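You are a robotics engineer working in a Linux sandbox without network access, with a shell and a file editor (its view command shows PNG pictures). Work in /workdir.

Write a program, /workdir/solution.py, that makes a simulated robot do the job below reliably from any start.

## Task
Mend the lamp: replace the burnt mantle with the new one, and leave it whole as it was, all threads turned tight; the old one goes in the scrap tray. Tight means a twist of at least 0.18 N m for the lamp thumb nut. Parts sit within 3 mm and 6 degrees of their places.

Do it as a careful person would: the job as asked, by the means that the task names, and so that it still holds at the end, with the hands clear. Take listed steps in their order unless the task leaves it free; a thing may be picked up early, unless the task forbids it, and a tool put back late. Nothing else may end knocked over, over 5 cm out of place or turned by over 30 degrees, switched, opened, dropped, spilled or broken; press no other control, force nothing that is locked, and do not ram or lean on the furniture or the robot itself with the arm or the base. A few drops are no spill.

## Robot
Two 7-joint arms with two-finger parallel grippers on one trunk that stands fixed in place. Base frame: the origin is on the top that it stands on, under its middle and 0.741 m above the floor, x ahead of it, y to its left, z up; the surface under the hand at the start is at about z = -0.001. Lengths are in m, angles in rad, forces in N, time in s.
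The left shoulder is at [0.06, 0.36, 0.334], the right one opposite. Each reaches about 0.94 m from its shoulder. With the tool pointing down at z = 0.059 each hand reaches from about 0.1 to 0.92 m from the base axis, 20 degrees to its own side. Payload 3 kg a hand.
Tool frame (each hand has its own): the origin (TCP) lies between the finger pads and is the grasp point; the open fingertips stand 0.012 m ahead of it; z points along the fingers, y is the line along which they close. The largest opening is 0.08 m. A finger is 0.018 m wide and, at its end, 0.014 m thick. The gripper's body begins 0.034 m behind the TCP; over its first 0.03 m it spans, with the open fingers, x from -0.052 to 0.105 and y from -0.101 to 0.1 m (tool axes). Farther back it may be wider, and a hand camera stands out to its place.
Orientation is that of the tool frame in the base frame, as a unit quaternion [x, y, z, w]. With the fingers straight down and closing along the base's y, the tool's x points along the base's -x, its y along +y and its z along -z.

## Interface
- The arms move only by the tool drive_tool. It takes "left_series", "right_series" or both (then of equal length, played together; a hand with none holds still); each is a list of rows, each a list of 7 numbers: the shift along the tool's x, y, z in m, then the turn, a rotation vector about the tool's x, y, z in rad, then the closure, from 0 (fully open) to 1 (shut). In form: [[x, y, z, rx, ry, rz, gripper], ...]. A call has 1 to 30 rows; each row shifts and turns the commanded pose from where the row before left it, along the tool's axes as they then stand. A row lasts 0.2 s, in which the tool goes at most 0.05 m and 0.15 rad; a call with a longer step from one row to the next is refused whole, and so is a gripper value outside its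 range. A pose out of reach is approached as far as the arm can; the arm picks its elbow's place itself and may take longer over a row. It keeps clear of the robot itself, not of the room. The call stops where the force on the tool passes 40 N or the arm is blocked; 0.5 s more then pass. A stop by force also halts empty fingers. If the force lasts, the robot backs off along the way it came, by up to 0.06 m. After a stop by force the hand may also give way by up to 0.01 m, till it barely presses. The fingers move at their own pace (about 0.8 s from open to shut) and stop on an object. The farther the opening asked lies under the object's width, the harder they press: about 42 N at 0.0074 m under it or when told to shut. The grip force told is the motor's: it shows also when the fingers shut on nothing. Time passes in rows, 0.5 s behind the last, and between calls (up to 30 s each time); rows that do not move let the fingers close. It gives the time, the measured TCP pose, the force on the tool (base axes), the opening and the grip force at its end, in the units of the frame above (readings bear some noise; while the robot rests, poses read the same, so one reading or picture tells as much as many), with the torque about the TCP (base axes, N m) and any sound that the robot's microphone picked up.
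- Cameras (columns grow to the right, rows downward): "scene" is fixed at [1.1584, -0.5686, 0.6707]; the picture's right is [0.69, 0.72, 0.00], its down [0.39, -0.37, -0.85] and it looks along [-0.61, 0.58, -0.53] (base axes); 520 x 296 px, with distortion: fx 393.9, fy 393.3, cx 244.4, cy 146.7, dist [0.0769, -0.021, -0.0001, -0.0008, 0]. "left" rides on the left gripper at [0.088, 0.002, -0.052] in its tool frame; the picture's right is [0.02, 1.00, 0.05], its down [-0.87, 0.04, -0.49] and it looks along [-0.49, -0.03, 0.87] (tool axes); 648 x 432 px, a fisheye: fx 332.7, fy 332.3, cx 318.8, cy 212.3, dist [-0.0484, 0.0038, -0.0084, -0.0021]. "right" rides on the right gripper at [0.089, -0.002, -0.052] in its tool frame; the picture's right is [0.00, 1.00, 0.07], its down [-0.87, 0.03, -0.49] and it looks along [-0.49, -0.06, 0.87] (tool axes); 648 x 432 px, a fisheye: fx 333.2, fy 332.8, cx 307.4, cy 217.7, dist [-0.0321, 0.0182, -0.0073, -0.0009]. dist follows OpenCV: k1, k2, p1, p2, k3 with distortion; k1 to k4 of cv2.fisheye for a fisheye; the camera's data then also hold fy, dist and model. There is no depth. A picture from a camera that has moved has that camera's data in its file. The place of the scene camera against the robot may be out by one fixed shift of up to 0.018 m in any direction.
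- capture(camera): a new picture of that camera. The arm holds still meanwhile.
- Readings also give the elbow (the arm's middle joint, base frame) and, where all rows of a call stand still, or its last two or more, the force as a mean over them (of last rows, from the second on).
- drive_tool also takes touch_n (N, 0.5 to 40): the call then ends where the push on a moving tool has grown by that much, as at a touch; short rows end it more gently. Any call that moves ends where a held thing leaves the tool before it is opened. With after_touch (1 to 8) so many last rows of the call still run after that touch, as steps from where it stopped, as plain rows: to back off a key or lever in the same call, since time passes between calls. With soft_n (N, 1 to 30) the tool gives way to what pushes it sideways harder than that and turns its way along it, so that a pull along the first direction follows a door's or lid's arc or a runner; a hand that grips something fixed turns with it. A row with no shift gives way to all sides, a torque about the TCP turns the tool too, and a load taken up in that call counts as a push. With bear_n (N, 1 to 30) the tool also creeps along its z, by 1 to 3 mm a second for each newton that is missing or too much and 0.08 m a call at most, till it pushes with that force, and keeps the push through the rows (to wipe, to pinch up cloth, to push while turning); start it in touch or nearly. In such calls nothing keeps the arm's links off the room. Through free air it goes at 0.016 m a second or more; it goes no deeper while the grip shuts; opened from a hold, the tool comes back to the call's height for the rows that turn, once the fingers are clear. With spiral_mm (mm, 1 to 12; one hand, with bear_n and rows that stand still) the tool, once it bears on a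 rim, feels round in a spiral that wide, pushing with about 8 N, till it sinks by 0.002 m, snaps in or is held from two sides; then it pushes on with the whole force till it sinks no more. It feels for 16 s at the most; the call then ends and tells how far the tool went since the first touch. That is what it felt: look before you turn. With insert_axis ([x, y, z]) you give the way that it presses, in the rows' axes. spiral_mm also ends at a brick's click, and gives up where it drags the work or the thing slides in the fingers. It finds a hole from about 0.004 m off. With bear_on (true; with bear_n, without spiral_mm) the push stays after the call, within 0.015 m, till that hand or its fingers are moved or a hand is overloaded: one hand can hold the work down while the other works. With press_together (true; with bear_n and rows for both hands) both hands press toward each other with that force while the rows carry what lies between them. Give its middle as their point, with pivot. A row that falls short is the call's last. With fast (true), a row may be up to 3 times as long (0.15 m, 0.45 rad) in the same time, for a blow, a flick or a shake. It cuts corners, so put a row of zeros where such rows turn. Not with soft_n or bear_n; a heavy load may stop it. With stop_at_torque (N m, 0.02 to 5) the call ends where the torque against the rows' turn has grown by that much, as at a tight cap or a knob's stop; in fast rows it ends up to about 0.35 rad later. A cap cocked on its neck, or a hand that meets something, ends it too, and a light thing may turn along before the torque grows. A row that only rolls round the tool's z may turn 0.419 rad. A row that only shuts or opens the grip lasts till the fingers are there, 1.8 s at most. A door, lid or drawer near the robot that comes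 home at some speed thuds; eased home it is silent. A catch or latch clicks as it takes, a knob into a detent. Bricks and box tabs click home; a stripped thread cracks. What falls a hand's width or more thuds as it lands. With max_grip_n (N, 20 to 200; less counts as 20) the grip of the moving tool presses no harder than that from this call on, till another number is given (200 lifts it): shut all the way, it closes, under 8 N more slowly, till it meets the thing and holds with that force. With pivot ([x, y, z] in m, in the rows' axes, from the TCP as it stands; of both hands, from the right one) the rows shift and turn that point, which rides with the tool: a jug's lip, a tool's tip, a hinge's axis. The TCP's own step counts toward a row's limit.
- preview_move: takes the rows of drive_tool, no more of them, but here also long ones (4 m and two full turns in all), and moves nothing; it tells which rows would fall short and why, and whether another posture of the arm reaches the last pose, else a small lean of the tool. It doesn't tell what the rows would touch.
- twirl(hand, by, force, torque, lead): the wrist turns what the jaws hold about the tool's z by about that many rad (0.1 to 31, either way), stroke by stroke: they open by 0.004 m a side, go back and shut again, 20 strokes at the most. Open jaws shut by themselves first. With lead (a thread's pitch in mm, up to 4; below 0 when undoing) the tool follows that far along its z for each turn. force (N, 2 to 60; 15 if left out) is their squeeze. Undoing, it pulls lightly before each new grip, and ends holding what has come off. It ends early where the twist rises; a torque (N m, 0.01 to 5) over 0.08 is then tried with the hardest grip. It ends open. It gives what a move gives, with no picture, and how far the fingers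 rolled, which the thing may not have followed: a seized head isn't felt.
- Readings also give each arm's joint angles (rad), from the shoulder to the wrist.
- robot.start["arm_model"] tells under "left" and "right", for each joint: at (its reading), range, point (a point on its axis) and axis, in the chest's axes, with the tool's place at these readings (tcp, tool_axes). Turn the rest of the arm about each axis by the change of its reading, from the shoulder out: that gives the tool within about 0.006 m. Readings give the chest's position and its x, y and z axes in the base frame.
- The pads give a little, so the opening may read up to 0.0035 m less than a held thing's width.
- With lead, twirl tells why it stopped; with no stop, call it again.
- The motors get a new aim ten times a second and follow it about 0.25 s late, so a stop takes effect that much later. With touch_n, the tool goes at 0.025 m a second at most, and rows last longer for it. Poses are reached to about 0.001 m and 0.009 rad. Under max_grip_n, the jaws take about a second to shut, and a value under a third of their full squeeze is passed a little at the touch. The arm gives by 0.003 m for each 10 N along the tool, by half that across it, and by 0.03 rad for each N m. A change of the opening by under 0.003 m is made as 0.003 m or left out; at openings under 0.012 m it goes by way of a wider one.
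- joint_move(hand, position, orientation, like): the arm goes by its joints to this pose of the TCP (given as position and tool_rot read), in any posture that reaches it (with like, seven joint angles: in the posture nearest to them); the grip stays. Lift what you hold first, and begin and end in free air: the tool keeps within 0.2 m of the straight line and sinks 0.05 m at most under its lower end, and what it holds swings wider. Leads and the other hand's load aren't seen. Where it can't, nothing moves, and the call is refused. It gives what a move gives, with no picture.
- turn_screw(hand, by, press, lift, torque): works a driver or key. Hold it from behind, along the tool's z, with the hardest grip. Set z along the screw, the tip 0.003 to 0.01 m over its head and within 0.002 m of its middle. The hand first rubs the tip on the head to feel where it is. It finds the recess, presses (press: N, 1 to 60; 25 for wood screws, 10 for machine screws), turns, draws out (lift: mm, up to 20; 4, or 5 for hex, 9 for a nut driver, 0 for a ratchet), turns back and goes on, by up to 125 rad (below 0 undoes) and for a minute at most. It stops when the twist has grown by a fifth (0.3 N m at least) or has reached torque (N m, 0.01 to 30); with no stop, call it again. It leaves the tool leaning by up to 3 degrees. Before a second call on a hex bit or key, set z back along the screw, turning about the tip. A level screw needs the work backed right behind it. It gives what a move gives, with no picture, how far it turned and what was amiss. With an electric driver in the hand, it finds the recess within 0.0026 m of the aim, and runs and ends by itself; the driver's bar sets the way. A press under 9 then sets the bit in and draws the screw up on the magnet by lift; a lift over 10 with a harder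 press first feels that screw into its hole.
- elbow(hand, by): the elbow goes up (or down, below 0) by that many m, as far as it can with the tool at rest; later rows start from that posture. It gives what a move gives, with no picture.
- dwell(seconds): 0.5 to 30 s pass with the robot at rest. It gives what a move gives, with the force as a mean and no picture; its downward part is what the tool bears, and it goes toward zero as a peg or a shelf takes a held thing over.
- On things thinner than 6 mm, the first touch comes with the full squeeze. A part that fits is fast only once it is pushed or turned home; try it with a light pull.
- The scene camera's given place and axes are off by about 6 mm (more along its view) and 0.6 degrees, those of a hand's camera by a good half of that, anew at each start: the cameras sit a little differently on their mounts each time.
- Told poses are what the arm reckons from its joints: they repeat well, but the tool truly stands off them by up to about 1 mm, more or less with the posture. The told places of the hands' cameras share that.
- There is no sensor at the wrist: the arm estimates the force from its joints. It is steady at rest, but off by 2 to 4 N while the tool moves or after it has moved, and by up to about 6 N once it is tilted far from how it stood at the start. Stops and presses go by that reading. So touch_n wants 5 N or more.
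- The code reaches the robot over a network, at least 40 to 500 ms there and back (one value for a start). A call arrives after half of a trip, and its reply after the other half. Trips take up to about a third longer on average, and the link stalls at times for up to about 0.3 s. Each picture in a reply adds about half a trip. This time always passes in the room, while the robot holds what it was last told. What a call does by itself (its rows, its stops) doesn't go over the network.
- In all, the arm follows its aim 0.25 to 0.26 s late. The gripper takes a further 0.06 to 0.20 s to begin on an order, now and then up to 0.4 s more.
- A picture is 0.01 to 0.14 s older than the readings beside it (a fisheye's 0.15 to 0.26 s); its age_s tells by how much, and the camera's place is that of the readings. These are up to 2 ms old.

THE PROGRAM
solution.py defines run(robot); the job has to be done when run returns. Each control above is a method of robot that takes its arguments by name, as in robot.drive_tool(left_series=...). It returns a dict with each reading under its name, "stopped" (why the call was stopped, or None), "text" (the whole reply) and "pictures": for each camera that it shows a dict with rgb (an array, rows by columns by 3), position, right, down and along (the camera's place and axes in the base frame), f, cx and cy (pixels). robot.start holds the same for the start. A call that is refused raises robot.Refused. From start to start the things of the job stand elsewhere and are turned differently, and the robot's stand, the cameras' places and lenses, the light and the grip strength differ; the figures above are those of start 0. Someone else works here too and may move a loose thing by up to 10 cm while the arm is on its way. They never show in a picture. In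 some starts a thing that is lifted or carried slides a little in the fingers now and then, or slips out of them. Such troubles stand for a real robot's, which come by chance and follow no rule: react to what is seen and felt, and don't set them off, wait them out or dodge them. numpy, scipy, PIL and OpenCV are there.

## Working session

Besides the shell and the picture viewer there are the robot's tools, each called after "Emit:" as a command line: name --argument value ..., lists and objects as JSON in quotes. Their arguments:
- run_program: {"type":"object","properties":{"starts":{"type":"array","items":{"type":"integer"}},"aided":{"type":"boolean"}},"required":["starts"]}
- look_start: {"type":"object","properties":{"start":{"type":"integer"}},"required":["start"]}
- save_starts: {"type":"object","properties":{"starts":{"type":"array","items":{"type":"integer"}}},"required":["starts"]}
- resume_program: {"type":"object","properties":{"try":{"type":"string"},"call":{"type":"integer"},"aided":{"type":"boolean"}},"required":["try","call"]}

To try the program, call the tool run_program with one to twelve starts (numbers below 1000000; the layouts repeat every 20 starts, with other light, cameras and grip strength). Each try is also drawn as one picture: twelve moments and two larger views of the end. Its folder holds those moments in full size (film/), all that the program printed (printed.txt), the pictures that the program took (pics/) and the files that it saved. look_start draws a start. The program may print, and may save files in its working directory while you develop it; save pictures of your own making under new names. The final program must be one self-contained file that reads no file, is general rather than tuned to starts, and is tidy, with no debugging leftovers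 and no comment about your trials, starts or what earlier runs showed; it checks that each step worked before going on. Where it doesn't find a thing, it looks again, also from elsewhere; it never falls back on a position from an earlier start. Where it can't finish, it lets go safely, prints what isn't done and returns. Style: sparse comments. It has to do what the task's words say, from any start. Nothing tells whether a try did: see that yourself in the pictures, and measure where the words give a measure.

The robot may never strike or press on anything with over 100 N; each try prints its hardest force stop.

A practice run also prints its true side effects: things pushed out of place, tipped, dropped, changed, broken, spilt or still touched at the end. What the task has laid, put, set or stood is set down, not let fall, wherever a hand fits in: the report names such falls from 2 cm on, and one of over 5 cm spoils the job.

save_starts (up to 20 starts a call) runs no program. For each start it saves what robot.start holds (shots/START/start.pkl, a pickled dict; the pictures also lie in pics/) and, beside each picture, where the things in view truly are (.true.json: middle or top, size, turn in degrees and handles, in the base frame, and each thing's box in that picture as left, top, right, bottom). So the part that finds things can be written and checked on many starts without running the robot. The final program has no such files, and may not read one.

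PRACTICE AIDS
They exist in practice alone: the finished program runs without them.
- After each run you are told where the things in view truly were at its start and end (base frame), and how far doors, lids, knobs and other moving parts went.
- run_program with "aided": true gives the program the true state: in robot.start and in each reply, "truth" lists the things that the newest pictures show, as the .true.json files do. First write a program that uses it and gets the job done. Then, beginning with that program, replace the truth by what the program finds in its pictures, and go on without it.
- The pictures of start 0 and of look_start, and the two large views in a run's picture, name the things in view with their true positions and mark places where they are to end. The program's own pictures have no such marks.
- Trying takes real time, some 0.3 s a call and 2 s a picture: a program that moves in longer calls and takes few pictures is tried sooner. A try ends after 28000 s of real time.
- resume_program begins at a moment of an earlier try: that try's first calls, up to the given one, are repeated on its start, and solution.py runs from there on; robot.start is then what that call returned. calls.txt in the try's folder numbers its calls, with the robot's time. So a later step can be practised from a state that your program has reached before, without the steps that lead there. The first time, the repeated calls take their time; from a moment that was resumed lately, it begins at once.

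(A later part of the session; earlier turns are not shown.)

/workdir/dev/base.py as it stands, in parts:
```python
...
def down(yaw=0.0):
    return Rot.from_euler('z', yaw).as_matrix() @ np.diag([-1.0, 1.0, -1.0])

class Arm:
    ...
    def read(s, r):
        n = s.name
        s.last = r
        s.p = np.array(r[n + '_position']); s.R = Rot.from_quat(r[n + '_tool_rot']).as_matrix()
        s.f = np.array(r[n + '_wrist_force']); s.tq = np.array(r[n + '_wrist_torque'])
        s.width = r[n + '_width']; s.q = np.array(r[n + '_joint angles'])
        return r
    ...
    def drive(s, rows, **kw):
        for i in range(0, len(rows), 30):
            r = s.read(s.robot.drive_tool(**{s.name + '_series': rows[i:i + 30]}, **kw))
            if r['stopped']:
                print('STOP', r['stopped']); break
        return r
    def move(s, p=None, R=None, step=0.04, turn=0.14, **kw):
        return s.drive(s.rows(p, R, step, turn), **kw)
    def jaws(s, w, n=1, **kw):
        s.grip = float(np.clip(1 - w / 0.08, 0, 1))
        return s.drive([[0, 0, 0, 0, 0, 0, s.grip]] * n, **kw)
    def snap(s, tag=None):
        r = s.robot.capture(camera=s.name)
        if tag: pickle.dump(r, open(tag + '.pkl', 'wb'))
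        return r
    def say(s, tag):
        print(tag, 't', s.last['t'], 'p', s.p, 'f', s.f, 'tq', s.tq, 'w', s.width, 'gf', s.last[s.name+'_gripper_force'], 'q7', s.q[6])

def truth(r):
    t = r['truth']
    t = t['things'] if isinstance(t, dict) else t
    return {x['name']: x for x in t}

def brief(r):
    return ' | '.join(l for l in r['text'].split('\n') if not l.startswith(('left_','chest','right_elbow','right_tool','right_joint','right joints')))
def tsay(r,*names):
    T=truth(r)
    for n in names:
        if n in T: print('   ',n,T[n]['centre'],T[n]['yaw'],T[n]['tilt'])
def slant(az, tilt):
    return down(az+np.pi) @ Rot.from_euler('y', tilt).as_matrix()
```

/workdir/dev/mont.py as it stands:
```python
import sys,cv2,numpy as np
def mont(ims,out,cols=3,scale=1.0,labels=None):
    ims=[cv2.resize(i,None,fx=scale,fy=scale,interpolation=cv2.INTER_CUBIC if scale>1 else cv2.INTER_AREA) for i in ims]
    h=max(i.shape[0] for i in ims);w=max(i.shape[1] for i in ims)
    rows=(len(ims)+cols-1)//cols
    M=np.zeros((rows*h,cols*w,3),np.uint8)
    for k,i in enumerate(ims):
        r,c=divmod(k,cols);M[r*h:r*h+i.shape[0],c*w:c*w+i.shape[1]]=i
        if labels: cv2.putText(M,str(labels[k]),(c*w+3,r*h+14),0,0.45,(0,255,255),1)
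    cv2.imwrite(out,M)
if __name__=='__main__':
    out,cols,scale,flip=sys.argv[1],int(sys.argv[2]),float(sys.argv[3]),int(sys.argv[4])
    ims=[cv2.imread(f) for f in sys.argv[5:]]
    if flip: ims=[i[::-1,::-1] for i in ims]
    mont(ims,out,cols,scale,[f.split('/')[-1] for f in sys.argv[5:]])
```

View /workdir/v/a.png

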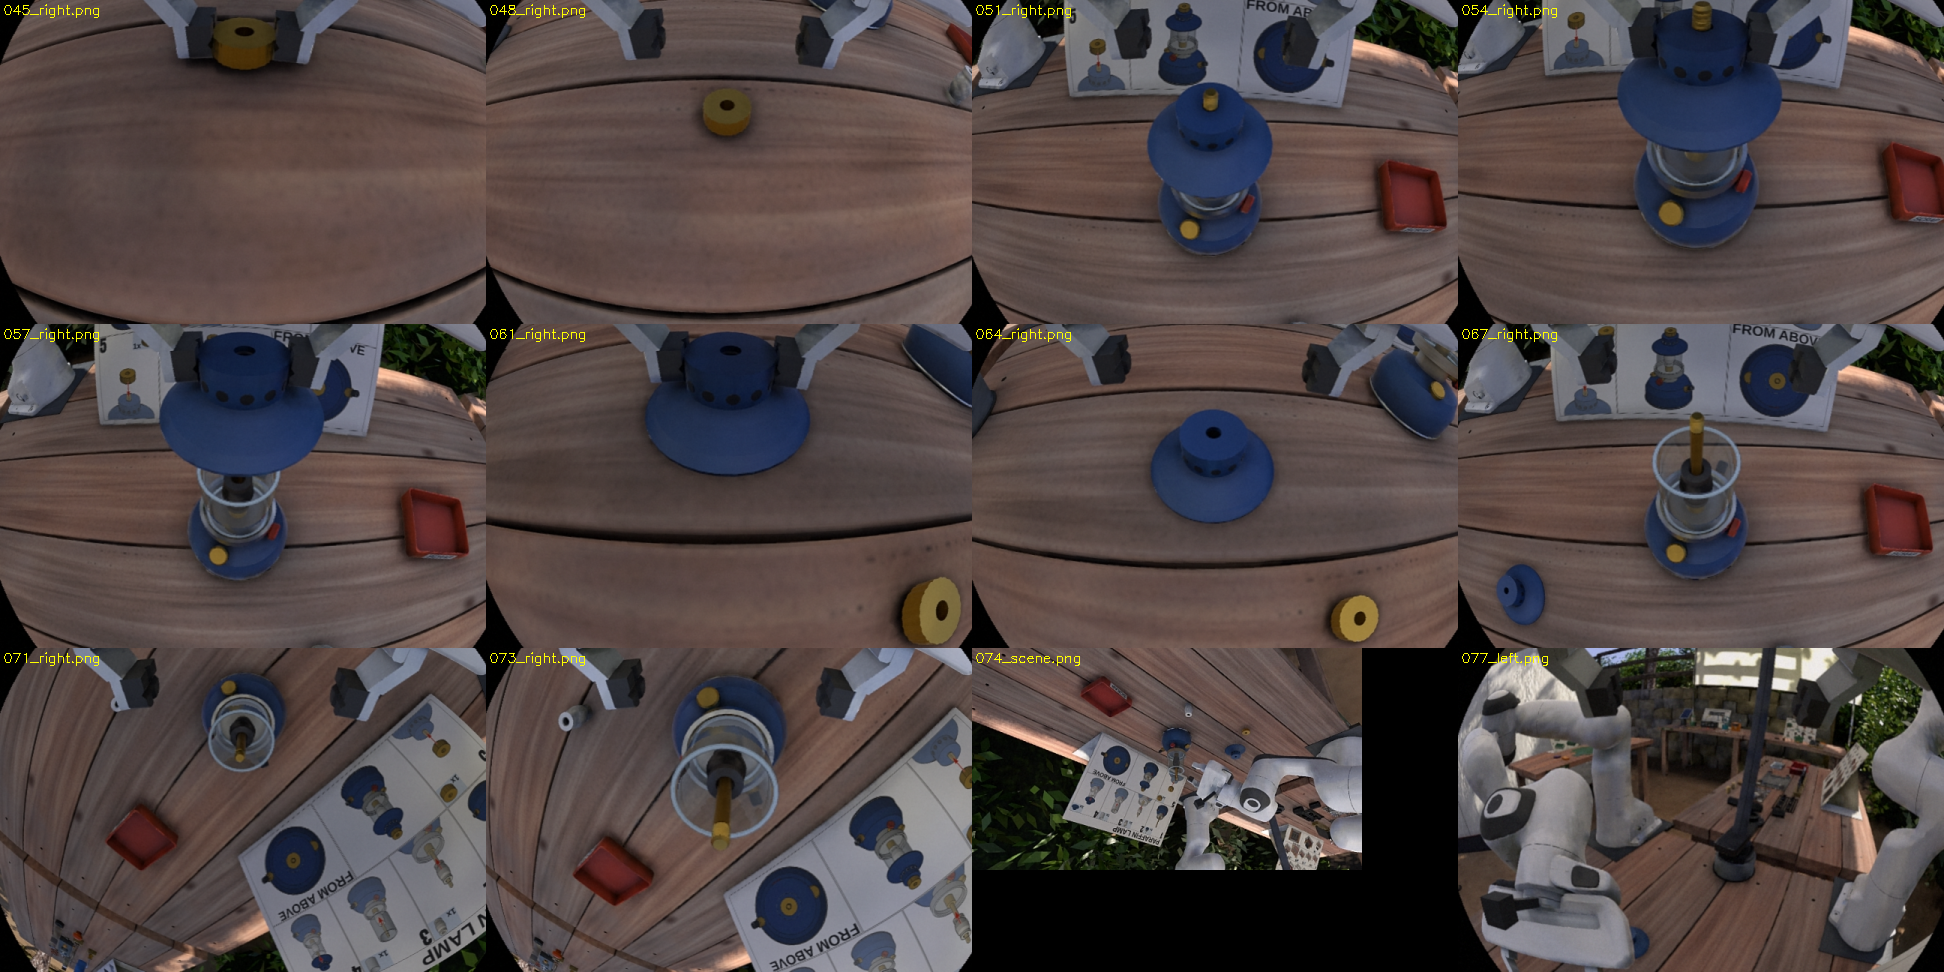

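```bash
cd /workdir; cat dev/base.py > solution.py; cat >> solution.py <<'E'

LOG=[]
_read=Arm.read
def rd(s,r):
    _read(s,r); LOG.append((s.name,s.p,s.R,s.q,r['t'])); return r
Arm.read=rd
def short(r):
    return brief(r).replace('right_','').replace('wrist_','').replace('the force on the tool changed by as much as was asked; the commanded pose now lies on the row\'s line, as far along as the tool got','touch')
def run(robot):
    a = Arm(robot, 'right')
    c=np.array([0.5397,0.0447,0]); Z=np.array([0,0,1.])
    az=2.0; S=slant(az,np.pi/4); o=-0.003*S[:,2]
    a.move(c+0.24*Z,down(0.2)); a.move(c+0.24*Z,down(az-np.pi))
    a.move(c+0.20*Z+o,S); a.say('slant'); a.snap(); print(a.q)
    r=a.move(c+0.137*Z+o,S,step=0.005,touch_n=6); print(short(r)); a.snap()
    r=a.jaws(0,max_grip_n=20); print(short(r)); tsay(a.snap(),'lamp globe')
    r=a.move(c+0.26*Z+o,S,step=0.015); print(short(r)); tsay(a.snap(),'lamp globe')
    g=np.array([0.50,-0.12,0])
    a.move(g+0.26*Z+o,S); a.move(g+0.075*Z+o,S)
    r=a.move(g+0.05*Z+o,S,step=0.002,touch_n=5); print(short(r)); tsay(r,'lamp globe')
    a.jaws(0.08); a.move(g+0.1*Z+o,S); tsay(a.snap(),'lamp globe')
    a.move(g+0.22*Z+o,S); a.move(c+0.22*Z+o,S); a.move(c+0.185*Z+o,S); a.snap()
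    a.jaws(0.05)
    r=a.move(c+0.122*Z+o,S,step=0.005,touch_n=6); print(short(r)); a.snap()
    r=a.jaws(0,max_grip_n=20); print(short(r)); tsay(a.snap(),'burnt mantle')
    r=a.move(c+0.14*Z+o,S,step=0.005); print(short(r))
    r=a.move(c+0.225*Z+o,S,step=0.01); print(short(r)); tsay(a.snap(),'burnt mantle')
    t=np.array([0.805,0.035,0]); 
    a.move([0.7,0,0.2],slant(1.4,np.pi/4)); print(a.q)
    a.move(t+0.1*Z,slant(0.9,np.pi/4)); print(a.q,a.p)
    r=a.move(t+0.025*Z,step=0.004,touch_n=6); print(short(r)); tsay(a.snap(),'burnt mantle'); print(a.q)
    a.jaws(0.045); a.move(t+0.1*Z); tsay(a.snap(),'burnt mantle')
    m=np.array([0.633,-0.098,0])
    a.move(m+0.1*Z+o,S); a.snap(); a.move(m+0.029*Z+o,S,step=0.02); a.snap()
    r=a.jaws(0,max_grip_n=20); print(short(r)); tsay(a.snap(),'new mantle')
    a.move(m+0.225*Z+o,S); a.move(c+0.225*Z+o,S); tsay(a.snap(),'new mantle')
    r=a.move(c+0.118*Z+o,S,step=0.004,touch_n=5); print(short(r)); tsay(a.snap(),'new mantle')
    pickle.dump(LOG,open('log.pkl','wb'))
E
```

```text
(no output)
```

Emit:
resume_program --try "005_start0" --call 52 --aided true

```text
start 0: the program ran to its end; ended at 400 s after 46 calls; force stops 0; side effects: pl mantle is still touched; picture: runs/006_start0/film.png
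truly, at the start (base frame, m): paraffin lamp middle [0.543, 0.052, 0.09], turned 66.0 degrees; new mantle middle [0.633, -0.098, 0.019], turned -12.0 degrees; lamp globe middle [0.54, 0.045, 0.111], turned 66.0 degrees; lamp hood middle [0.54, 0.045, 0.156], turned 66.0 degrees; lamp thumb nut middle [0.54, 0.045, 0.179], turned 66.0 degrees; burnt mantle middle [0.54, 0.045, 0.112], turned 66.0 degrees; scrap top [0.836, 0.051, 0.002], turned -8.0 degrees; leaflet middle [0.518, 0.32, 0.141], turned 0.0 degrees
truly, at the end (base frame, m): paraffin lamp middle [0.543, 0.052, 0.09], turned 67.0 degrees; new mantle middle [0.54, 0.045, 0.112], turned -12.0 degrees; lamp globe middle [0.5, -0.119, 0.033], turned 67.0 degrees; lamp hood middle [0.32, -0.06, 0.014], turned 67.0 degrees; lamp thumb nut middle [0.4, -0.16, 0.006], turned 75.0 degrees; burnt mantle middle [0.802, 0.038, 0.023], turned 3.0 degrees; scrap top [0.832, 0.052, 0.002], turned -9.0 degrees; leaflet middle [0.518, 0.32, 0.141], turned 0.0 degrees; scrap tray middle [0.832, 0.052, 0.012], turned -9.0 degrees
.1, -0.3, -2.4] | torque: [0.13, -0.15, -0.24] | width: 0.0555 | gripper_force: 17.1
    lamp globe [0.539, 0.046, 0.235] 67.0 0
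STOP stopped in row 10 (right hand): the force on the tool changed by as much as was asked; the commanded pose now lies on the row's line, as far along as the tool got
t: 351.9 | position: [0.5013, -0.1217, 0.0606] | force: [0.4, -1.0, 1.0] | torque: [0.05, -0.06, 0.11] | width: 0.0555 | gripper_force: 16.5 | stopped in row 10 (right hand): touch
    lamp globe [0.5, -0.119, 0.033] 67.0 0
    lamp globe [0.5, -0.119, 0.033] 67.0 0
t: 363.8 | position: [0.5406, 0.0431, 0.124] | force: [0.8, -0.9, 0.5] | torque: [0.05, 0.06, -0.08] | width: 0.049 | gripper_force: 0.0
t: 366.3 | position: [0.5406, 0.0431, 0.1242] | force: [0.6, -0.7, 0.6] | mean force: [0.72, -0.86, 0.45] | torque: [0.03, 0.03, -0.09] | width: 0.0239 | gripper_force: 17.1
    burnt mantle [0.54, 0.045, 0.112] 66.0 0
t: 367.9 | position: [0.54, 0.0428, 0.1424] | force: [0.3, -0.3, -1.6] | torque: [0.1, -0.04, -0.24] | width: 0.0238 | gripper_force: 20.9
t: 370.3 | position: [0.5411, 0.0427, 0.2263] | force: [-0.2, -1.9, -2.9] | torque: [0.25, 0.05, -0.4] | width: 0.0238 | gripper_force: 20.6
    burnt mantle [0.54, 0.044, 0.214] 66.0 1
[0.073 0.625 0.431 1.728 0.85  0.55  1.44 ]
[0.372 1.065 0.211 1.236 0.843 0.206 1.874] [0.8058 0.0344 0.101 ]
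STOP stopped in row 20 (right hand): the force on the tool changed by as much as was asked; the commanded pose now lies on the row's line, as far along as the tool got
t: 379.0 | position: [0.8041, 0.0352, 0.0348] | force: [0.0, -0.2, 0.4] | torque: [0.43, -0.08, 0.24] | width: 0.0238 | gripper_force: 20.0 | stopped in row 20 (right hand): touch
    burnt mantle [0.805, 0.037, 0.023] 3.0 0
[0.358 1.225 0.26  1.119 0.852 0.166 1.805]
    burnt mantle [0.802, 0.038, 0.023] 3.0 0
t: 389.2 | position: [0.6329, -0.1002, 0.0305] | force: [-0.2, -1.7, 0.2] | mean force: [-0.06, -1.64, 0.02] | torque: [0.07, 0.04, -0.28] | width: 0.0238 | gripper_force: 19.5
    new mantle [0.632, -0.098, 0.019] -12.0 0
    new mantle [0.541, 0.044, 0.217] -13.0 1
STOP stopped in row 28 (right hand): the force on the tool changed by as much as was asked; the commanded pose now lies on the row's line, as far along as the tool got
t: 400.1 | position: [0.5405, 0.0432, 0.1233] | force: [0.7, -1.5, -0.4] | torque: [0.06, -0.03, -0.14] | width: 0.0236 | gripper_force: 20.0 | stopped in row 28 (right hand): touch
    new mantle [0.54, 0.045, 0.112] -12.0 0
```

```bash
cd /workdir; head -8 runs/006_start0/printed.txt | cut -c1-250; tail -3 runs/006_start0/calls.txt; python3 dev/mont.py v/a.png 4 0.75 1 $(ls runs/006_start0/pics/*.png | tail -16)
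```

```text
slant t 336.8 p [0.5408 0.0434 0.2026] f [-0.5 -0.4  0.5] tq [-0.08 -0.14 -0.18] w 0.08 gf 0.1 q7 1.124
[0.026 0.464 0.56  1.965 0.763 0.843 1.124]
t: 340.3 | position: [0.541, 0.0421, 0.1388] | force: [0.7, -1.2, 0.9] | torque: [0.03, -0.03, -0.11] | width: 0.08 | gripper_force: 0.2
t: 343.2 | position: [0.5411, 0.0421, 0.1387] | force: [0.6, -1.1, 1.0] | mean force: [0.72, -1.05, 0.97] | torque: [0.01, -0.05, -0.11] | width: 0.0555 | gripper_force: 16.6
    lamp globe [0.54, 0.045, 0.111] 66.0 0
t: 345.8 | position: [0.5403, 0.0431, 0.2624] | force: [-0.1, -0.3, -2.4] | torque: [0.13, -0.15, -0.24] | width: 0.0555 | gripper_force: 17.1
    lamp globe [0.539, 0.046, 0.235] 67.0 0
STOP stopped in row 10 (right hand): the force on the tool changed by as much as was asked; the commanded pose now lies on the row's line, as far along as the tool got
96 393.7 s capture
97 400.1 s drive_tool
98 400.3 s capture
```

View /workdir/v/a.png

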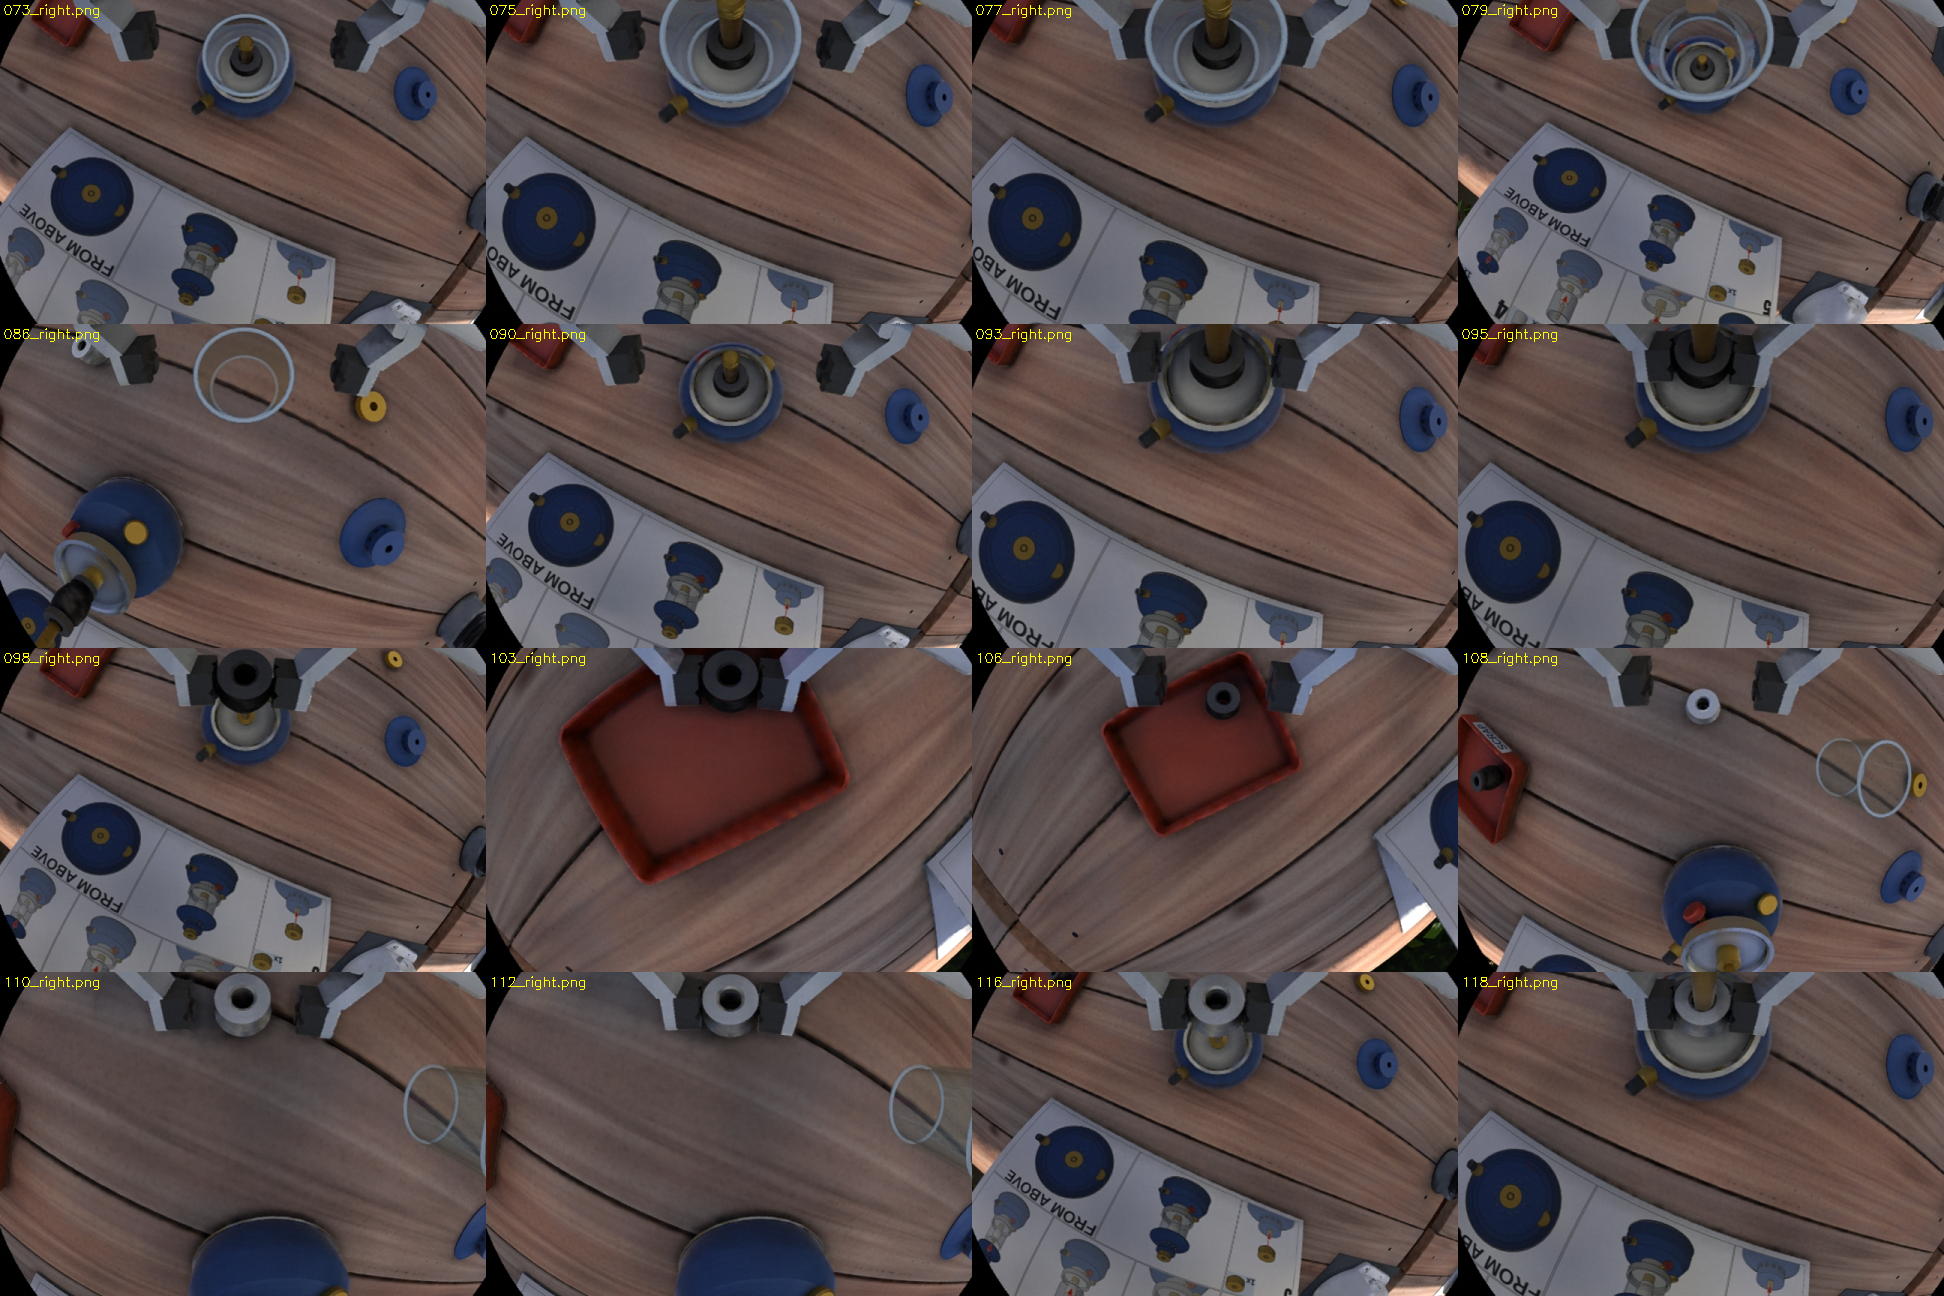

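```bash
cd /workdir; cat >> dev/base.py <<'E'
def short(r):
    return brief(r).replace('right_','').replace('wrist_','').replace('the force on the tool changed by as much as was asked; the commanded pose now lies on the row\'s line, as far along as the tool got','touch')
E
cat dev/base.py > solution.py; cat >> solution.py <<'E'

def run(robot):
    a = Arm(robot, 'right')
    c=np.array([0.5397,0.0447,0]); Z=np.array([0,0,1.])
    az=2.0; S=slant(az,np.pi/4); o=-0.003*S[:,2]; D=down(az-np.pi)
    a.jaws(0.05); a.move(c+0.22*Z+o,S); a.snap(); a.jaws(0.08)
    g=np.array([0.50,-0.119,0])
    a.move(g+0.22*Z+o,S); a.move(g+0.059*Z+o,S); a.jaws(0,max_grip_n=20)
    a.move(g+0.26*Z+o,S); a.move(c+0.26*Z+o,S); a.move(c+0.155*Z+o,S,step=0.02); a.snap()
    r=a.move(c+0.13*Z+o,S,step=0.002,touch_n=5); print(short(r)); tsay(r,'lamp globe')
    a.jaws(0.08); a.move(c+0.22*Z+o,S); a.move(c+0.24*Z,down(0.3))
    h=np.array([0.32,-0.06,0]);n=np.array([0.40,-0.16,0])
    a.move(h+0.24*Z,down(np.pi/2)); a.move(h+0.029*Z); a.jaws(0,max_grip_n=25); a.snap()
    a.move(h+0.24*Z); a.move(c+0.24*Z); a.move(c+0.215*Z); tsay(a.snap(),'lamp hood')
    # feel the hood's underside off-centre
    for dx in (0.008,0.004,0.002):
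        a.move(c+0.215*Z+[dx,0,0])
        r=a.move(c+0.165*Z+[dx,0,0],step=0.002,touch_n=5); print(dx,short(r)); tsay(r,'lamp hood','paraffin lamp')
        a.move(c+0.215*Z+[dx,0,0],step=0.01)
    a.move(c+0.215*Z)
    r=a.move(c+0.165*Z,step=0.002,touch_n=5); print(short(r)); tsay(r,'lamp hood')
    a.jaws(0.06); a.move(c+0.24*Z); a.move(n+0.24*Z); a.move(n+0.0135*Z); a.jaws(0,max_grip_n=25)
    a.move(n+0.24*Z); a.move(c+0.24*Z,down(3.0)); a.move(c+0.21*Z,down(4.2)); tsay(a.snap(),'lamp thumb nut'); a.say('over')
    r=a.move(c+0.185*Z,step=0.001,touch_n=5); print(short(r)); tsay(r,'lamp thumb nut')
    for k in range(2):
        r=a.drive([[0,0,0.00115*0.41/6.283,0,0,0.41,1]]*13,stop_at_torque=0.15); print(short(r)); tsay(r,'lamp thumb nut'); print(a.q)
        r=a.drive([[0,0,0,0,0,0,0.55]]+[[0,0,0,0,0,-0.41,0.55]]*13+[[0,0,0,0,0,0,1]]); print(short(r)); tsay(r,'lamp thumb nut')
    a.snap()
E
```

```text
(no output)
```

Emit:
resume_program --try "006_start0" --call 97 --aided true

```text
start 0: the program ran to its end; ended at 494 s after 49 calls; force stops 0; side effects: the hand isn't clear of pl nut; picture: runs/007_start0/film.png
truly, at the start (base frame, m): paraffin lamp middle [0.543, 0.052, 0.09], turned 66.0 degrees; new mantle middle [0.633, -0.098, 0.019], turned -12.0 degrees; lamp globe middle [0.54, 0.045, 0.111], turned 66.0 degrees; lamp hood middle [0.54, 0.045, 0.156], turned 66.0 degrees; lamp thumb nut middle [0.54, 0.045, 0.179], turned 66.0 degrees; burnt mantle middle [0.54, 0.045, 0.112], turned 66.0 degrees; scrap top [0.836, 0.051, 0.002], turned -8.0 degrees; leaflet middle [0.518, 0.32, 0.141], turned 0.0 degrees
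truly, at the end (base frame, m): paraffin lamp middle [0.543, 0.052, 0.09], turned 67.0 degrees; new mantle middle [0.54, 0.045, 0.112], turned -13.0 degrees; lamp globe middle [0.541, 0.044, 0.111], turned 67.0 degrees; lamp hood middle [0.54, 0.045, 0.156], turned 66.0 degrees; lamp thumb nut middle [0.54, 0.045, 0.186], turned -82.0 degrees; burnt mantle middle [0.802, 0.038, 0.023], turned 3.0 degrees; scrap top [0.832, 0.052, 0.002], turned -9.0 degrees; leaflet middle [0.518, 0.32, 0.141], turned 0.0 degrees; scrap tray middle [0.832, 0.052, 0.012], turned -9.0 degrees
 lies on the row's line, as far along as the tool got
0.002 t: 455.0 | position: [0.541, 0.0447, 0.1842] | force: [-0.2, -2.3, -0.2] | torque: [0.21, 0.05, 0.06] | width: 0.0365 | gripper_force: 24.7 | stopped in row 19 (right hand): touch
    lamp hood [0.541, 0.046, 0.17] 67.0 0
    paraffin lamp [0.543, 0.052, 0.09] 67.0 0
STOP stopped in row 18 (right hand): the force on the tool changed by as much as was asked; the commanded pose now lies on the row's line, as far along as the tool got
t: 461.5 | position: [0.5397, 0.0444, 0.183] | force: [-1.3, -1.2, 1.3] | torque: [0.09, -0.3, 0.21] | width: 0.0365 | gripper_force: 24.6 | stopped in row 18 (right hand): touch
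    lamp hood [0.54, 0.046, 0.169] 67.0 0
    lamp thumb nut [0.54, 0.045, 0.203] -134.0 0
over t 476.8 p [0.5399 0.0446 0.211 ] f [-0.1 -1.1  0.6] tq [0.11 0.08 0.21] w 0.0247 gf 24.4 q7 -3.173
STOP stopped in row 17 (right hand): the force on the tool changed by as much as was asked; the commanded pose now lies on the row's line, as far along as the tool got
t: 481.1 | position: [0.5396, 0.0446, 0.1951] | force: [-1.1, -0.3, 0.0] | torque: [0.26, -0.13, 0.27] | width: 0.0247 | gripper_force: 24.5 | stopped in row 17 (right hand): touch
    lamp thumb nut [0.54, 0.045, 0.187] -134.0 0
t: 484.9 | position: [0.5396, 0.0446, 0.1942] | force: [0.1, -1.6, 1.7] | torque: [0.26, 0.0, 0.23] | width: 0.0247 | gripper_force: 24.5
    lamp thumb nut [0.54, 0.045, 0.186] -79.0 0
[ 0.693  0.393  0.009  1.906 -0.002  0.838  1.826]
t: 490.1 | position: [0.5396, 0.0446, 0.1942] | force: [-0.8, -1.5, -1.4] | torque: [0.26, -0.29, -0.1] | width: 0.0249 | gripper_force: 23.4
    lamp thumb nut [0.54, 0.045, 0.186] -80.0 0
STOP stopped in row 2 (right hand): the torque grew by the amount asked; the commanded pose is now the measured one
t: 491.1 | position: [0.5396, 0.0446, 0.1942] | force: [0.0, -1.7, 0.3] | torque: [0.17, -0.02, 0.18] | width: 0.0249 | gripper_force: 23.1 | stopped in row 2 (right hand): the torque grew by the amount asked; the commanded pose is now the measured one
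    lamp thumb nut [0.54, 0.045, 0.186] -82.0 0
[-0.061  0.562  0.845  1.881 -0.513  0.929 -3.081]
t: 493.7 | position: [0.5396, 0.0443, 0.1943] | force: [-1.2, -0.8, -0.1] | torque: [0.29, -0.01, 0.03] | width: 0.0357 | gripper_force: 0.1 | right hand out of reach, approached as far as the arm can: row 4 (row 4: joint 7 at its end (1 is at the shoulder); short by 0.0 m and 0.297 rad)
    lamp thumb nut [0.54, 0.045, 0.186] -82.0 0
```

```bash
cd /workdir; grep -v ^STOP runs/007_start0/printed.txt | head -14 | cut -c1-250; tail -12 runs/007_start0/calls.txt
```

```text
t: 419.9 | position: [0.5413, 0.0427, 0.1394] | force: [-1.4, -0.8, 0.2] | torque: [-0.02, -0.27, -0.18] | width: 0.0555 | gripper_force: 16.8 | stopped in row 12 (right hand): touch
    lamp globe [0.541, 0.044, 0.111] 66.0 0
    lamp hood [0.54, 0.046, 0.2] 67.0 0
0.008 t: 442.9 | position: [0.5473, 0.0452, 0.2059] | force: [0.6, -1.1, 0.6] | torque: [0.07, 0.03, 0.37] | width: 0.0365 | gripper_force: 24.5 | stopped in row 6 (right hand): touch
    lamp hood [0.547, 0.046, 0.191] 67.0 0
    paraffin lamp [0.543, 0.052, 0.09] 67.0 0
0.004 t: 448.6 | position: [0.5434, 0.0451, 0.186] | force: [-1.2, -0.7, 1.6] | torque: [0.06, -0.19, 0.08] | width: 0.0365 | gripper_force: 24.8 | stopped in row 17 (right hand): touch
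    lamp hood [0.543, 0.046, 0.172] 67.0 0
    paraffin lamp [0.543, 0.052, 0.09] 67.0 0
0.002 t: 455.0 | position: [0.541, 0.0447, 0.1842] | force: [-0.2, -2.3, -0.2] | torque: [0.21, 0.05, 0.06] | width: 0.0365 | gripper_force: 24.7 | stopped in row 19 (right hand): touch
    lamp hood [0.541, 0.046, 0.17] 67.0 0
    paraffin lamp [0.543, 0.052, 0.09] 67.0 0
t: 461.5 | position: [0.5397, 0.0444, 0.183] | force: [-1.3, -1.2, 1.3] | torque: [0.09, -0.3, 0.21] | width: 0.0365 | gripper_force: 24.6 | stopped in row 18 (right hand): touch
    lamp hood [0.54, 0.046, 0.169] 67.0 0
135 467.5 s drive_tool
136 469.7 s drive_tool
137 471.6 s drive_tool
138 474.4 s drive_tool
139 476.8 s drive_tool
140 476.9 s capture
141 481.1 s drive_tool
142 484.9 s drive_tool
143 490.1 s drive_tool
144 491.1 s drive_tool
145 493.7 s drive_tool
146 493.8 s capture
```

```bash
cd /workdir; cat dev/base.py > solution.py; cat >> solution.py <<'E'

def run(robot):
    a = Arm(robot, 'right')
    c=np.array([0.5396,0.0446,0]); Z=np.array([0,0,1.])
    a.jaws(0.036)
    a.move(c+0.194*Z,down(2.8)); print(a.q)
    def line(tag,r):
        T=truth(r); print(tag,r['t'],a.p,'yaw %.3f'%np.arctan2(-a.R[1,0],-a.R[0,0]),a.f,a.tq,a.width,r['right_gripper_force'],T['lamp thumb nut']['centre'][2],T['lamp thumb nut']['yaw'],T['paraffin lamp']['yaw'],T['lamp hood']['yaw'],(r['stopped'] or '')[:40], [ (k,v) for k,v in r.items() if 'sound' in k or 'heard' in k])
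    for k in range(7):
        r=a.jaws(0,max_grip_n=20); line('shut',r)
        r=a.drive([[0,0,0.00115*0.41/6.283,0,0,0.41,1]]*10,stop_at_torque=0.5); line('fwd ',r)
        r=a.jaws(0.036); line('open',r)
        r=a.drive([[0,0,0,0,0,-0.41,0.55]]*10); line('back',r)
    r=a.read(robot.twirl(hand='right',by=20,force=15,torque=0.25,lead=1.15)); print(short(r)); line('twirl',r)
    a.snap()
    r=a.jaws(0,max_grip_n=60); line('shut',r)
    for k in range(16):
        r=a.drive([[0,0,0,0,0,0.03,1]]); line('fwd ',r)
    print(r['text'])
    r=a.jaws(0.036); line('open',r)
E
```

```text
(no output)
```

Emit:
resume_program --try "007_start0" --call 143 --aided true

```text
start 0: the program ran to its end; ended at 619 s after 50 calls; force stops 0; side effects: the hand isn't clear of pl nut; picture: runs/008_start0/film.png
truly, at the start (base frame, m): paraffin lamp middle [0.543, 0.052, 0.09], turned 66.0 degrees; new mantle middle [0.633, -0.098, 0.019], turned -12.0 degrees; lamp globe middle [0.54, 0.045, 0.111], turned 66.0 degrees; lamp hood middle [0.54, 0.045, 0.156], turned 66.0 degrees; lamp thumb nut middle [0.54, 0.045, 0.179], turned 66.0 degrees; burnt mantle middle [0.54, 0.045, 0.112], turned 66.0 degrees; scrap top [0.836, 0.051, 0.002], turned -8.0 degrees; leaflet middle [0.518, 0.32, 0.141], turned 0.0 degrees
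truly, at the end (base frame, m): paraffin lamp middle [0.548, 0.045, 0.09], turned 5.0 degrees; new mantle middle [0.54, 0.044, 0.112], turned -75.0 degrees; lamp globe middle [0.539, 0.043, 0.111], turned 5.0 degrees; lamp hood middle [0.539, 0.044, 0.156], turned 5.0 degrees; lamp thumb nut middle [0.539, 0.045, 0.179], turned 104.0 degrees; burnt mantle middle [0.802, 0.038, 0.023], turned 3.0 degrees; scrap top [0.832, 0.052, 0.002], turned -9.0 degrees; leaflet middle [0.518, 0.32, 0.141], turned 0.0 degrees; scrap tray middle [0.832, 0.052, 0.012], turned -9.0 degrees
  -0.03  0.41] 0.0245 42.6 0.179 125.0 25.0 24.0  []
fwd  607.2 [0.5398 0.0444 0.1855] yaw 0.827 [-1.2 -2.4  0.7] [ 0.29 -0.08  0.43] 0.0245 42.1 0.179 124.0 24.0 23.0  []
fwd  608.0 [0.5396 0.0445 0.1855] yaw 0.788 [-0.5 -1.4  0.9] [ 0.27 -0.18  0.28] 0.0245 41.5 0.179 122.0 22.0 21.0  []
fwd  608.9 [0.5396 0.0445 0.1855] yaw 0.758 [-0.4 -1.3 -0.8] [ 0.21 -0.11  0.23] 0.0245 42.3 0.179 120.0 20.0 20.0  []
fwd  609.7 [0.5394 0.0447 0.1856] yaw 0.732 [-0.7 -0.8 -0.9] [ 0.28 -0.04  0.36] 0.0245 41.9 0.179 119.0 19.0 19.0  []
fwd  610.6 [0.5397 0.0447 0.1857] yaw 0.693 [-0.9  0.1 -0.5] [0.27 0.03 0.15] 0.0245 41.8 0.179 117.0 17.0 16.0  []
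fwd  611.5 [0.5399 0.0445 0.1857] yaw 0.673 [-0.3 -1.   0.1] [ 0.42 -0.06  0.32] 0.0245 42.0 0.179 116.0 16.0 16.0  []
fwd  612.3 [0.5398 0.0446 0.1857] yaw 0.643 [-0.7 -1.8 -1.2] [0.25 0.02 0.34] 0.0245 41.7 0.179 114.0 14.0 14.0  []
fwd  613.1 [0.5393 0.0449 0.1858] yaw 0.611 [-0.7 -1.1 -0.6] [0.32 0.1  0.32] 0.0245 42.2 0.179 112.0 13.0 12.0  []
fwd  614.0 [0.5402 0.0445 0.1858] yaw 0.576 [ 0.8 -1.9 -1.4] [0.25 0.06 0.26] 0.0245 42.0 0.179 111.0 11.0 10.0  []
fwd  614.8 [0.5399 0.0448 0.1858] yaw 0.555 [-0.5 -1.1  0.2] [ 0.19 -0.07  0.22] 0.0245 42.1 0.179 109.0 10.0 9.0  []
fwd  615.6 [0.5397 0.0448 0.1858] yaw 0.518 [-1.1 -1.7  1. ] [ 0.28 -0.02  0.39] 0.0245 42.2 0.179 107.0 8.0 7.0  []
fwd  616.4 [0.5397 0.0448 0.1858] yaw 0.495 [-0.9 -0.5  0.3] [ 0.12 -0.13  0.43] 0.0245 42.2 0.179 106.0 7.0 6.0  []
fwd  617.3 [0.5398 0.0447 0.1858] yaw 0.464 [-1.2 -0.2  0.9] [-0.12 -0.15  0.41] 0.0245 42.2 0.179 104.0 5.0 5.0  []
t: 617.3
left_position: [0.4498, 0.2992, 0.4483]
left_tool_rot: [-0.002, 1.0, -0.001, -0.002]
left_wrist_force: [-1.7, -2.2, -1.1]
left_wrist_torque: [0.31, -0.12, 0.0]
left_width: 0.08
left_gripper_force: 0.1
left_joint angles: [0.038, -0.524, 0.093, 2.286, 0.049, 1.381, 0.112]
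left_elbow: [-0.0269, 0.356, 0.649]
right_position: [0.5398, 0.0447, 0.1858]
right_tool_rot: [-0.23, 0.973, -0.005, 0.001]
right_wrist_force: [-1.2, -0.2, 0.9]
right_wrist_torque: [-0.12, -0.15, 0.41]
right_width: 0.0245
right_gripper_force: 42.2
right_joint angles: [0.487, 0.419, 0.232, 1.902, -0.14, 0.838, 0.33]
right_elbow: [0.229, -0.2489, 0.5901]
right joints allow a turn about the tool's z of: [1.92, -4.363]
chest position: [-0.0001, 0.0001, 0.334]
chest axes: [[1.0, 0.0, 0.0], [0.0, 1.0, 0.0], [0.0, 0.0, 1.0]]
open 618.5 [0.5397 0.0447 0.1857] yaw 0.456 [-1.5  0.2 -0.1] [ 0.07 -0.21  0.23] 0.0355 0.1 0.179 104.0 5.0 5.0  []
```

```bash
cd /workdir; grep -v ^STOP runs/008_start0/printed.txt | head -34 | cut -c1-400
```

```text
[ 0.133  0.476  0.621  1.89  -0.349  0.885 -1.876]
shut 495.5 [0.5397 0.0444 0.194 ] yaw 2.802 [ 0.8 -0.2 -0.1] [0.15 0.01 0.02] 0.0255 20.2 0.186 -80.0 67.0 66.0  []
fwd  498.9 [0.5398 0.0447 0.193 ] yaw -1.297 [-1.2 -0.9  1.4] [ 0.29 -0.13  0.02] 0.0255 20.8 0.185 46.0 67.0 66.0  []
open 500.4 [0.5397 0.0447 0.193 ] yaw -1.294 [-0.6 -1.5  0.8] [ 0.32 -0.16 -0.05] 0.0365 0.1 0.185 46.0 67.0 66.0  []
back 503.0 [0.5399 0.0446 0.1927] yaw 2.812 [-0.6  0.2 -0.7] [ 0.03 -0.14  0.24] 0.0365 0.0 0.185 46.0 67.0 66.0  []
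shut 504.6 [0.54   0.0446 0.1933] yaw 2.808 [-0.1 -0.8 -0.2] [0.22 0.1  0.23] 0.0253 20.2 0.185 46.0 67.0 66.0  []
fwd  507.2 [0.5398 0.0447 0.1924] yaw -1.300 [-1.1 -0.9  1.6] [ 0.27 -0.14  0.17] 0.0253 20.5 0.184 171.0 67.0 66.0  []
open 508.3 [0.5398 0.0447 0.1924] yaw -1.300 [-0.6 -1.   1.1] [ 0.26 -0.12  0.2 ] 0.0363 0.0 0.184 171.0 67.0 66.0  []
back 510.9 [0.5398 0.0449 0.1921] yaw 2.812 [-0.2 -0.9  0.2] [ 0.07 -0.09  0.07] 0.0363 0.0 0.184 171.0 67.0 66.0  []
shut 512.3 [0.5398 0.0445 0.192 ] yaw 2.804 [ 0.3 -0.7 -0.1] [0.09 0.   0.13] 0.0251 20.3 0.184 172.0 67.0 66.0  []
fwd  515.0 [0.5395 0.045  0.1913] yaw -1.295 [-1.3 -1.6  0.1] [ 0.14 -0.18  0.06] 0.0249 19.7 0.184 -61.0 67.0 66.0  []
open 516.0 [0.5395 0.0449 0.1913] yaw -1.295 [-1.3 -1.5  0. ] [ 0.13 -0.2   0.06] 0.0357 0.0 0.184 -61.0 67.0 66.0  []
back 518.8 [0.5397 0.0448 0.1914] yaw 2.812 [-1.2 -1.9 -1. ] [ 0.3  -0.11  0.12] 0.0357 0.2 0.184 -61.0 67.0 66.0  []
shut 520.4 [0.5399 0.0446 0.1915] yaw 2.806 [-1.  -1.5 -0.4] [ 0.16 -0.1   0.1 ] 0.0249 20.6 0.184 -61.0 67.0 66.0  []
fwd  523.0 [0.5394 0.0448 0.1905] yaw -1.299 [-1.8 -0.4 -0.8] [ 0.1  -0.22  0.14] 0.0249 19.8 0.183 63.0 66.0 66.0  []
open 524.1 [0.5394 0.0448 0.1905] yaw -1.297 [-1.9 -0.8 -0.9] [ 0.1  -0.24  0.16] 0.0357 0.0 0.183 63.0 66.0 66.0  []
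back 526.7 [0.5402 0.0445 0.1902] yaw 2.808 [ 0.  -1.5  0.8] [ 0.1  -0.05  0.03] 0.0357 0.0 0.183 63.0 66.0 66.0  []
shut 528.3 [0.5398 0.0445 0.19  ] yaw 2.804 [ 0.1 -1.1 -0.4] [ 0.09 -0.06  0.13] 0.0253 20.5 0.183 63.0 66.0 66.0  []
fwd  531.0 [0.5398 0.0449 0.1891] yaw -1.303 [-1.5 -0.5 -0.4] [ 0.1  -0.11  0.19] 0.0253 20.1 0.182 -172.0 66.0 66.0  []
open 532.0 [0.5398 0.0449 0.1891] yaw -1.294 [-1.5 -1.  -0.5] [ 0.18 -0.17  0.18] 0.0363 0.0 0.182 -172.0 66.0 66.0  []
back 534.7 [0.5395 0.0449 0.1889] yaw 2.812 [-0.3 -1.2 -0.1] [0.33 0.   0.19] 0.0363 0.0 0.182 -172.0 66.0 66.0  []
shut 536.3 [0.5398 0.0447 0.1887] yaw 2.806 [-1.  -0.7  0.9] [ 0.18 -0.06  0.23] 0.0255 20.3 0.182 -172.0 66.0 66.0  []
fwd  538.9 [0.5397 0.0449 0.1878] yaw -1.300 [-0.4 -1.1  0.4] [0.25 0.03 0.15] 0.0255 20.3 0.181 -47.0 66.0 66.0  []
open 540.0 [0.5397 0.0448 0.1878] yaw -1.300 [ 0.1 -0.9  0.1] [0.22 0.03 0.12] 0.0365 0.1 0.181 -47.0 66.0 66.0  []
back 542.6 [0.5399 0.0451 0.1881] yaw 2.814 [-0.2 -0.4  0.1] [ 0.13 -0.12  0.3 ] 0.0365 0.1 0.181 -47.0 66.0 66.0  []
shut 544.5 [0.5402 0.0447 0.1879] yaw 2.802 [-0.6 -0.3 -0.6] [ 0.09 -0.02  0.23] 0.0255 20.6 0.181 -47.0 66.0 66.0  []
fwd  547.1 [0.5395 0.0452 0.1873] yaw -1.299 [-1.   0.2  0.3] [ 0.19 -0.08  0.13] 0.0255 19.9 0.181 78.0 66.0 66.0  []
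open 548.1 [0.5398 0.0445 0.1873] yaw -1.297 [-0.8 -1.2  0.3] [ 0.28 -0.16  0.22] 0.0365 0.0 0.181 78.0 66.0 66.0  []
back 550.8 [0.5397 0.0449 0.1872] yaw 2.808 [ 1.  -1.   0.5] [ 0.24  0.1  -0.03] 0.0365 0.0 0.181 78.0 66.0 66.0  []
t: 602.4 | position: [0.5397, 0.0445, 0.1855] | force: [0.3, -1.3, -0.7] | mean force: [0.31, -1.34, -0.76] | torque: [0.34, -0.01, 0.25] | width: 0.0397 | gripper_force: 0.2 | fingers rolled: 11.1 | strokes: 6 | stopped: the twist at the wrist rose to the torque asked for
twirl 602.4 [0.5397 0.0445 0.1855] yaw 0.935 [ 0.3 -1.3 -0.7] [ 0.34 -0.01  0.25] 0.0397 0.2 0.179 129.0 26.0 25.0 the twist at the wrist rose to the torqu []
shut 603.8 [0.5397 0.0445 0.1855] yaw 0.935 [ 0.6 -1.3 -0.7] [ 0.44 -0.02  0.2 ] 0.0245 41.9 0.179 129.0 26.0 25.0  []
fwd  604.7 [0.5397 0.0445 0.1855] yaw 0.916 [ 1.  -1.   0.1] [0.32 0.   0.55] 0.0245 41.9 0.179 128.0 26.0 25.0  []
fwd  605.5 [0.5398 0.0445 0.1855] yaw 0.881 [ 0.7 -0.5 -0.6] [0.16 0.09 0.29] 0.0245 42.1 0.179 127.0 25.0 25.0  []
```

```bash
cd /workdir; grep -n "550.8\|twirl" runs/008_start0/calls.txt | tail -2; cat dev/base.py > solution.py; cat >> solution.py <<'E'

def run(robot):
    a = Arm(robot, 'right')
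    def line(tag,r):
        T=truth(r); print(tag,r['t'],a.p[2],'yaw %.1f'%np.degrees(np.arctan2(-a.R[1,0],-a.R[0,0])),a.f[2],a.tq[2],a.width,r['right_gripper_force'],T['lamp thumb nut']['yaw']-T['paraffin lamp']['yaw'],T['paraffin lamp']['yaw'],(r['stopped'] or '')[:40], [l[:100] for l in r['text'].split('\n') if not l.startswith(('left','right','chest','t:'))])
    for n in (10,10,4):
        r=a.jaws(0,max_grip_n=20)
        r=a.drive([[0,0,0.00115*0.41/6.283,0,0,0.41,1]]*n); line('fwd ',r)
        r=a.jaws(0.036)
        r=a.drive([[0,0,0,0,0,-0.41,0.55]]*n)
    r=a.jaws(0,max_grip_n=200); line('shut',r)
    r=a.drive([[0,0,0,0,0,0,1]]*6,bear_n=20); line('bear',r)
    for k in range(40):
        r=a.drive([[0,0,0,0,0,0.03,1]]*2,bear_n=20); line('f',r)
    a.snap()
    r=a.jaws(0.036); line('open',r)
E
```

```text
173:173 550.8 s drive_tool
174:174 602.4 s twirl
```

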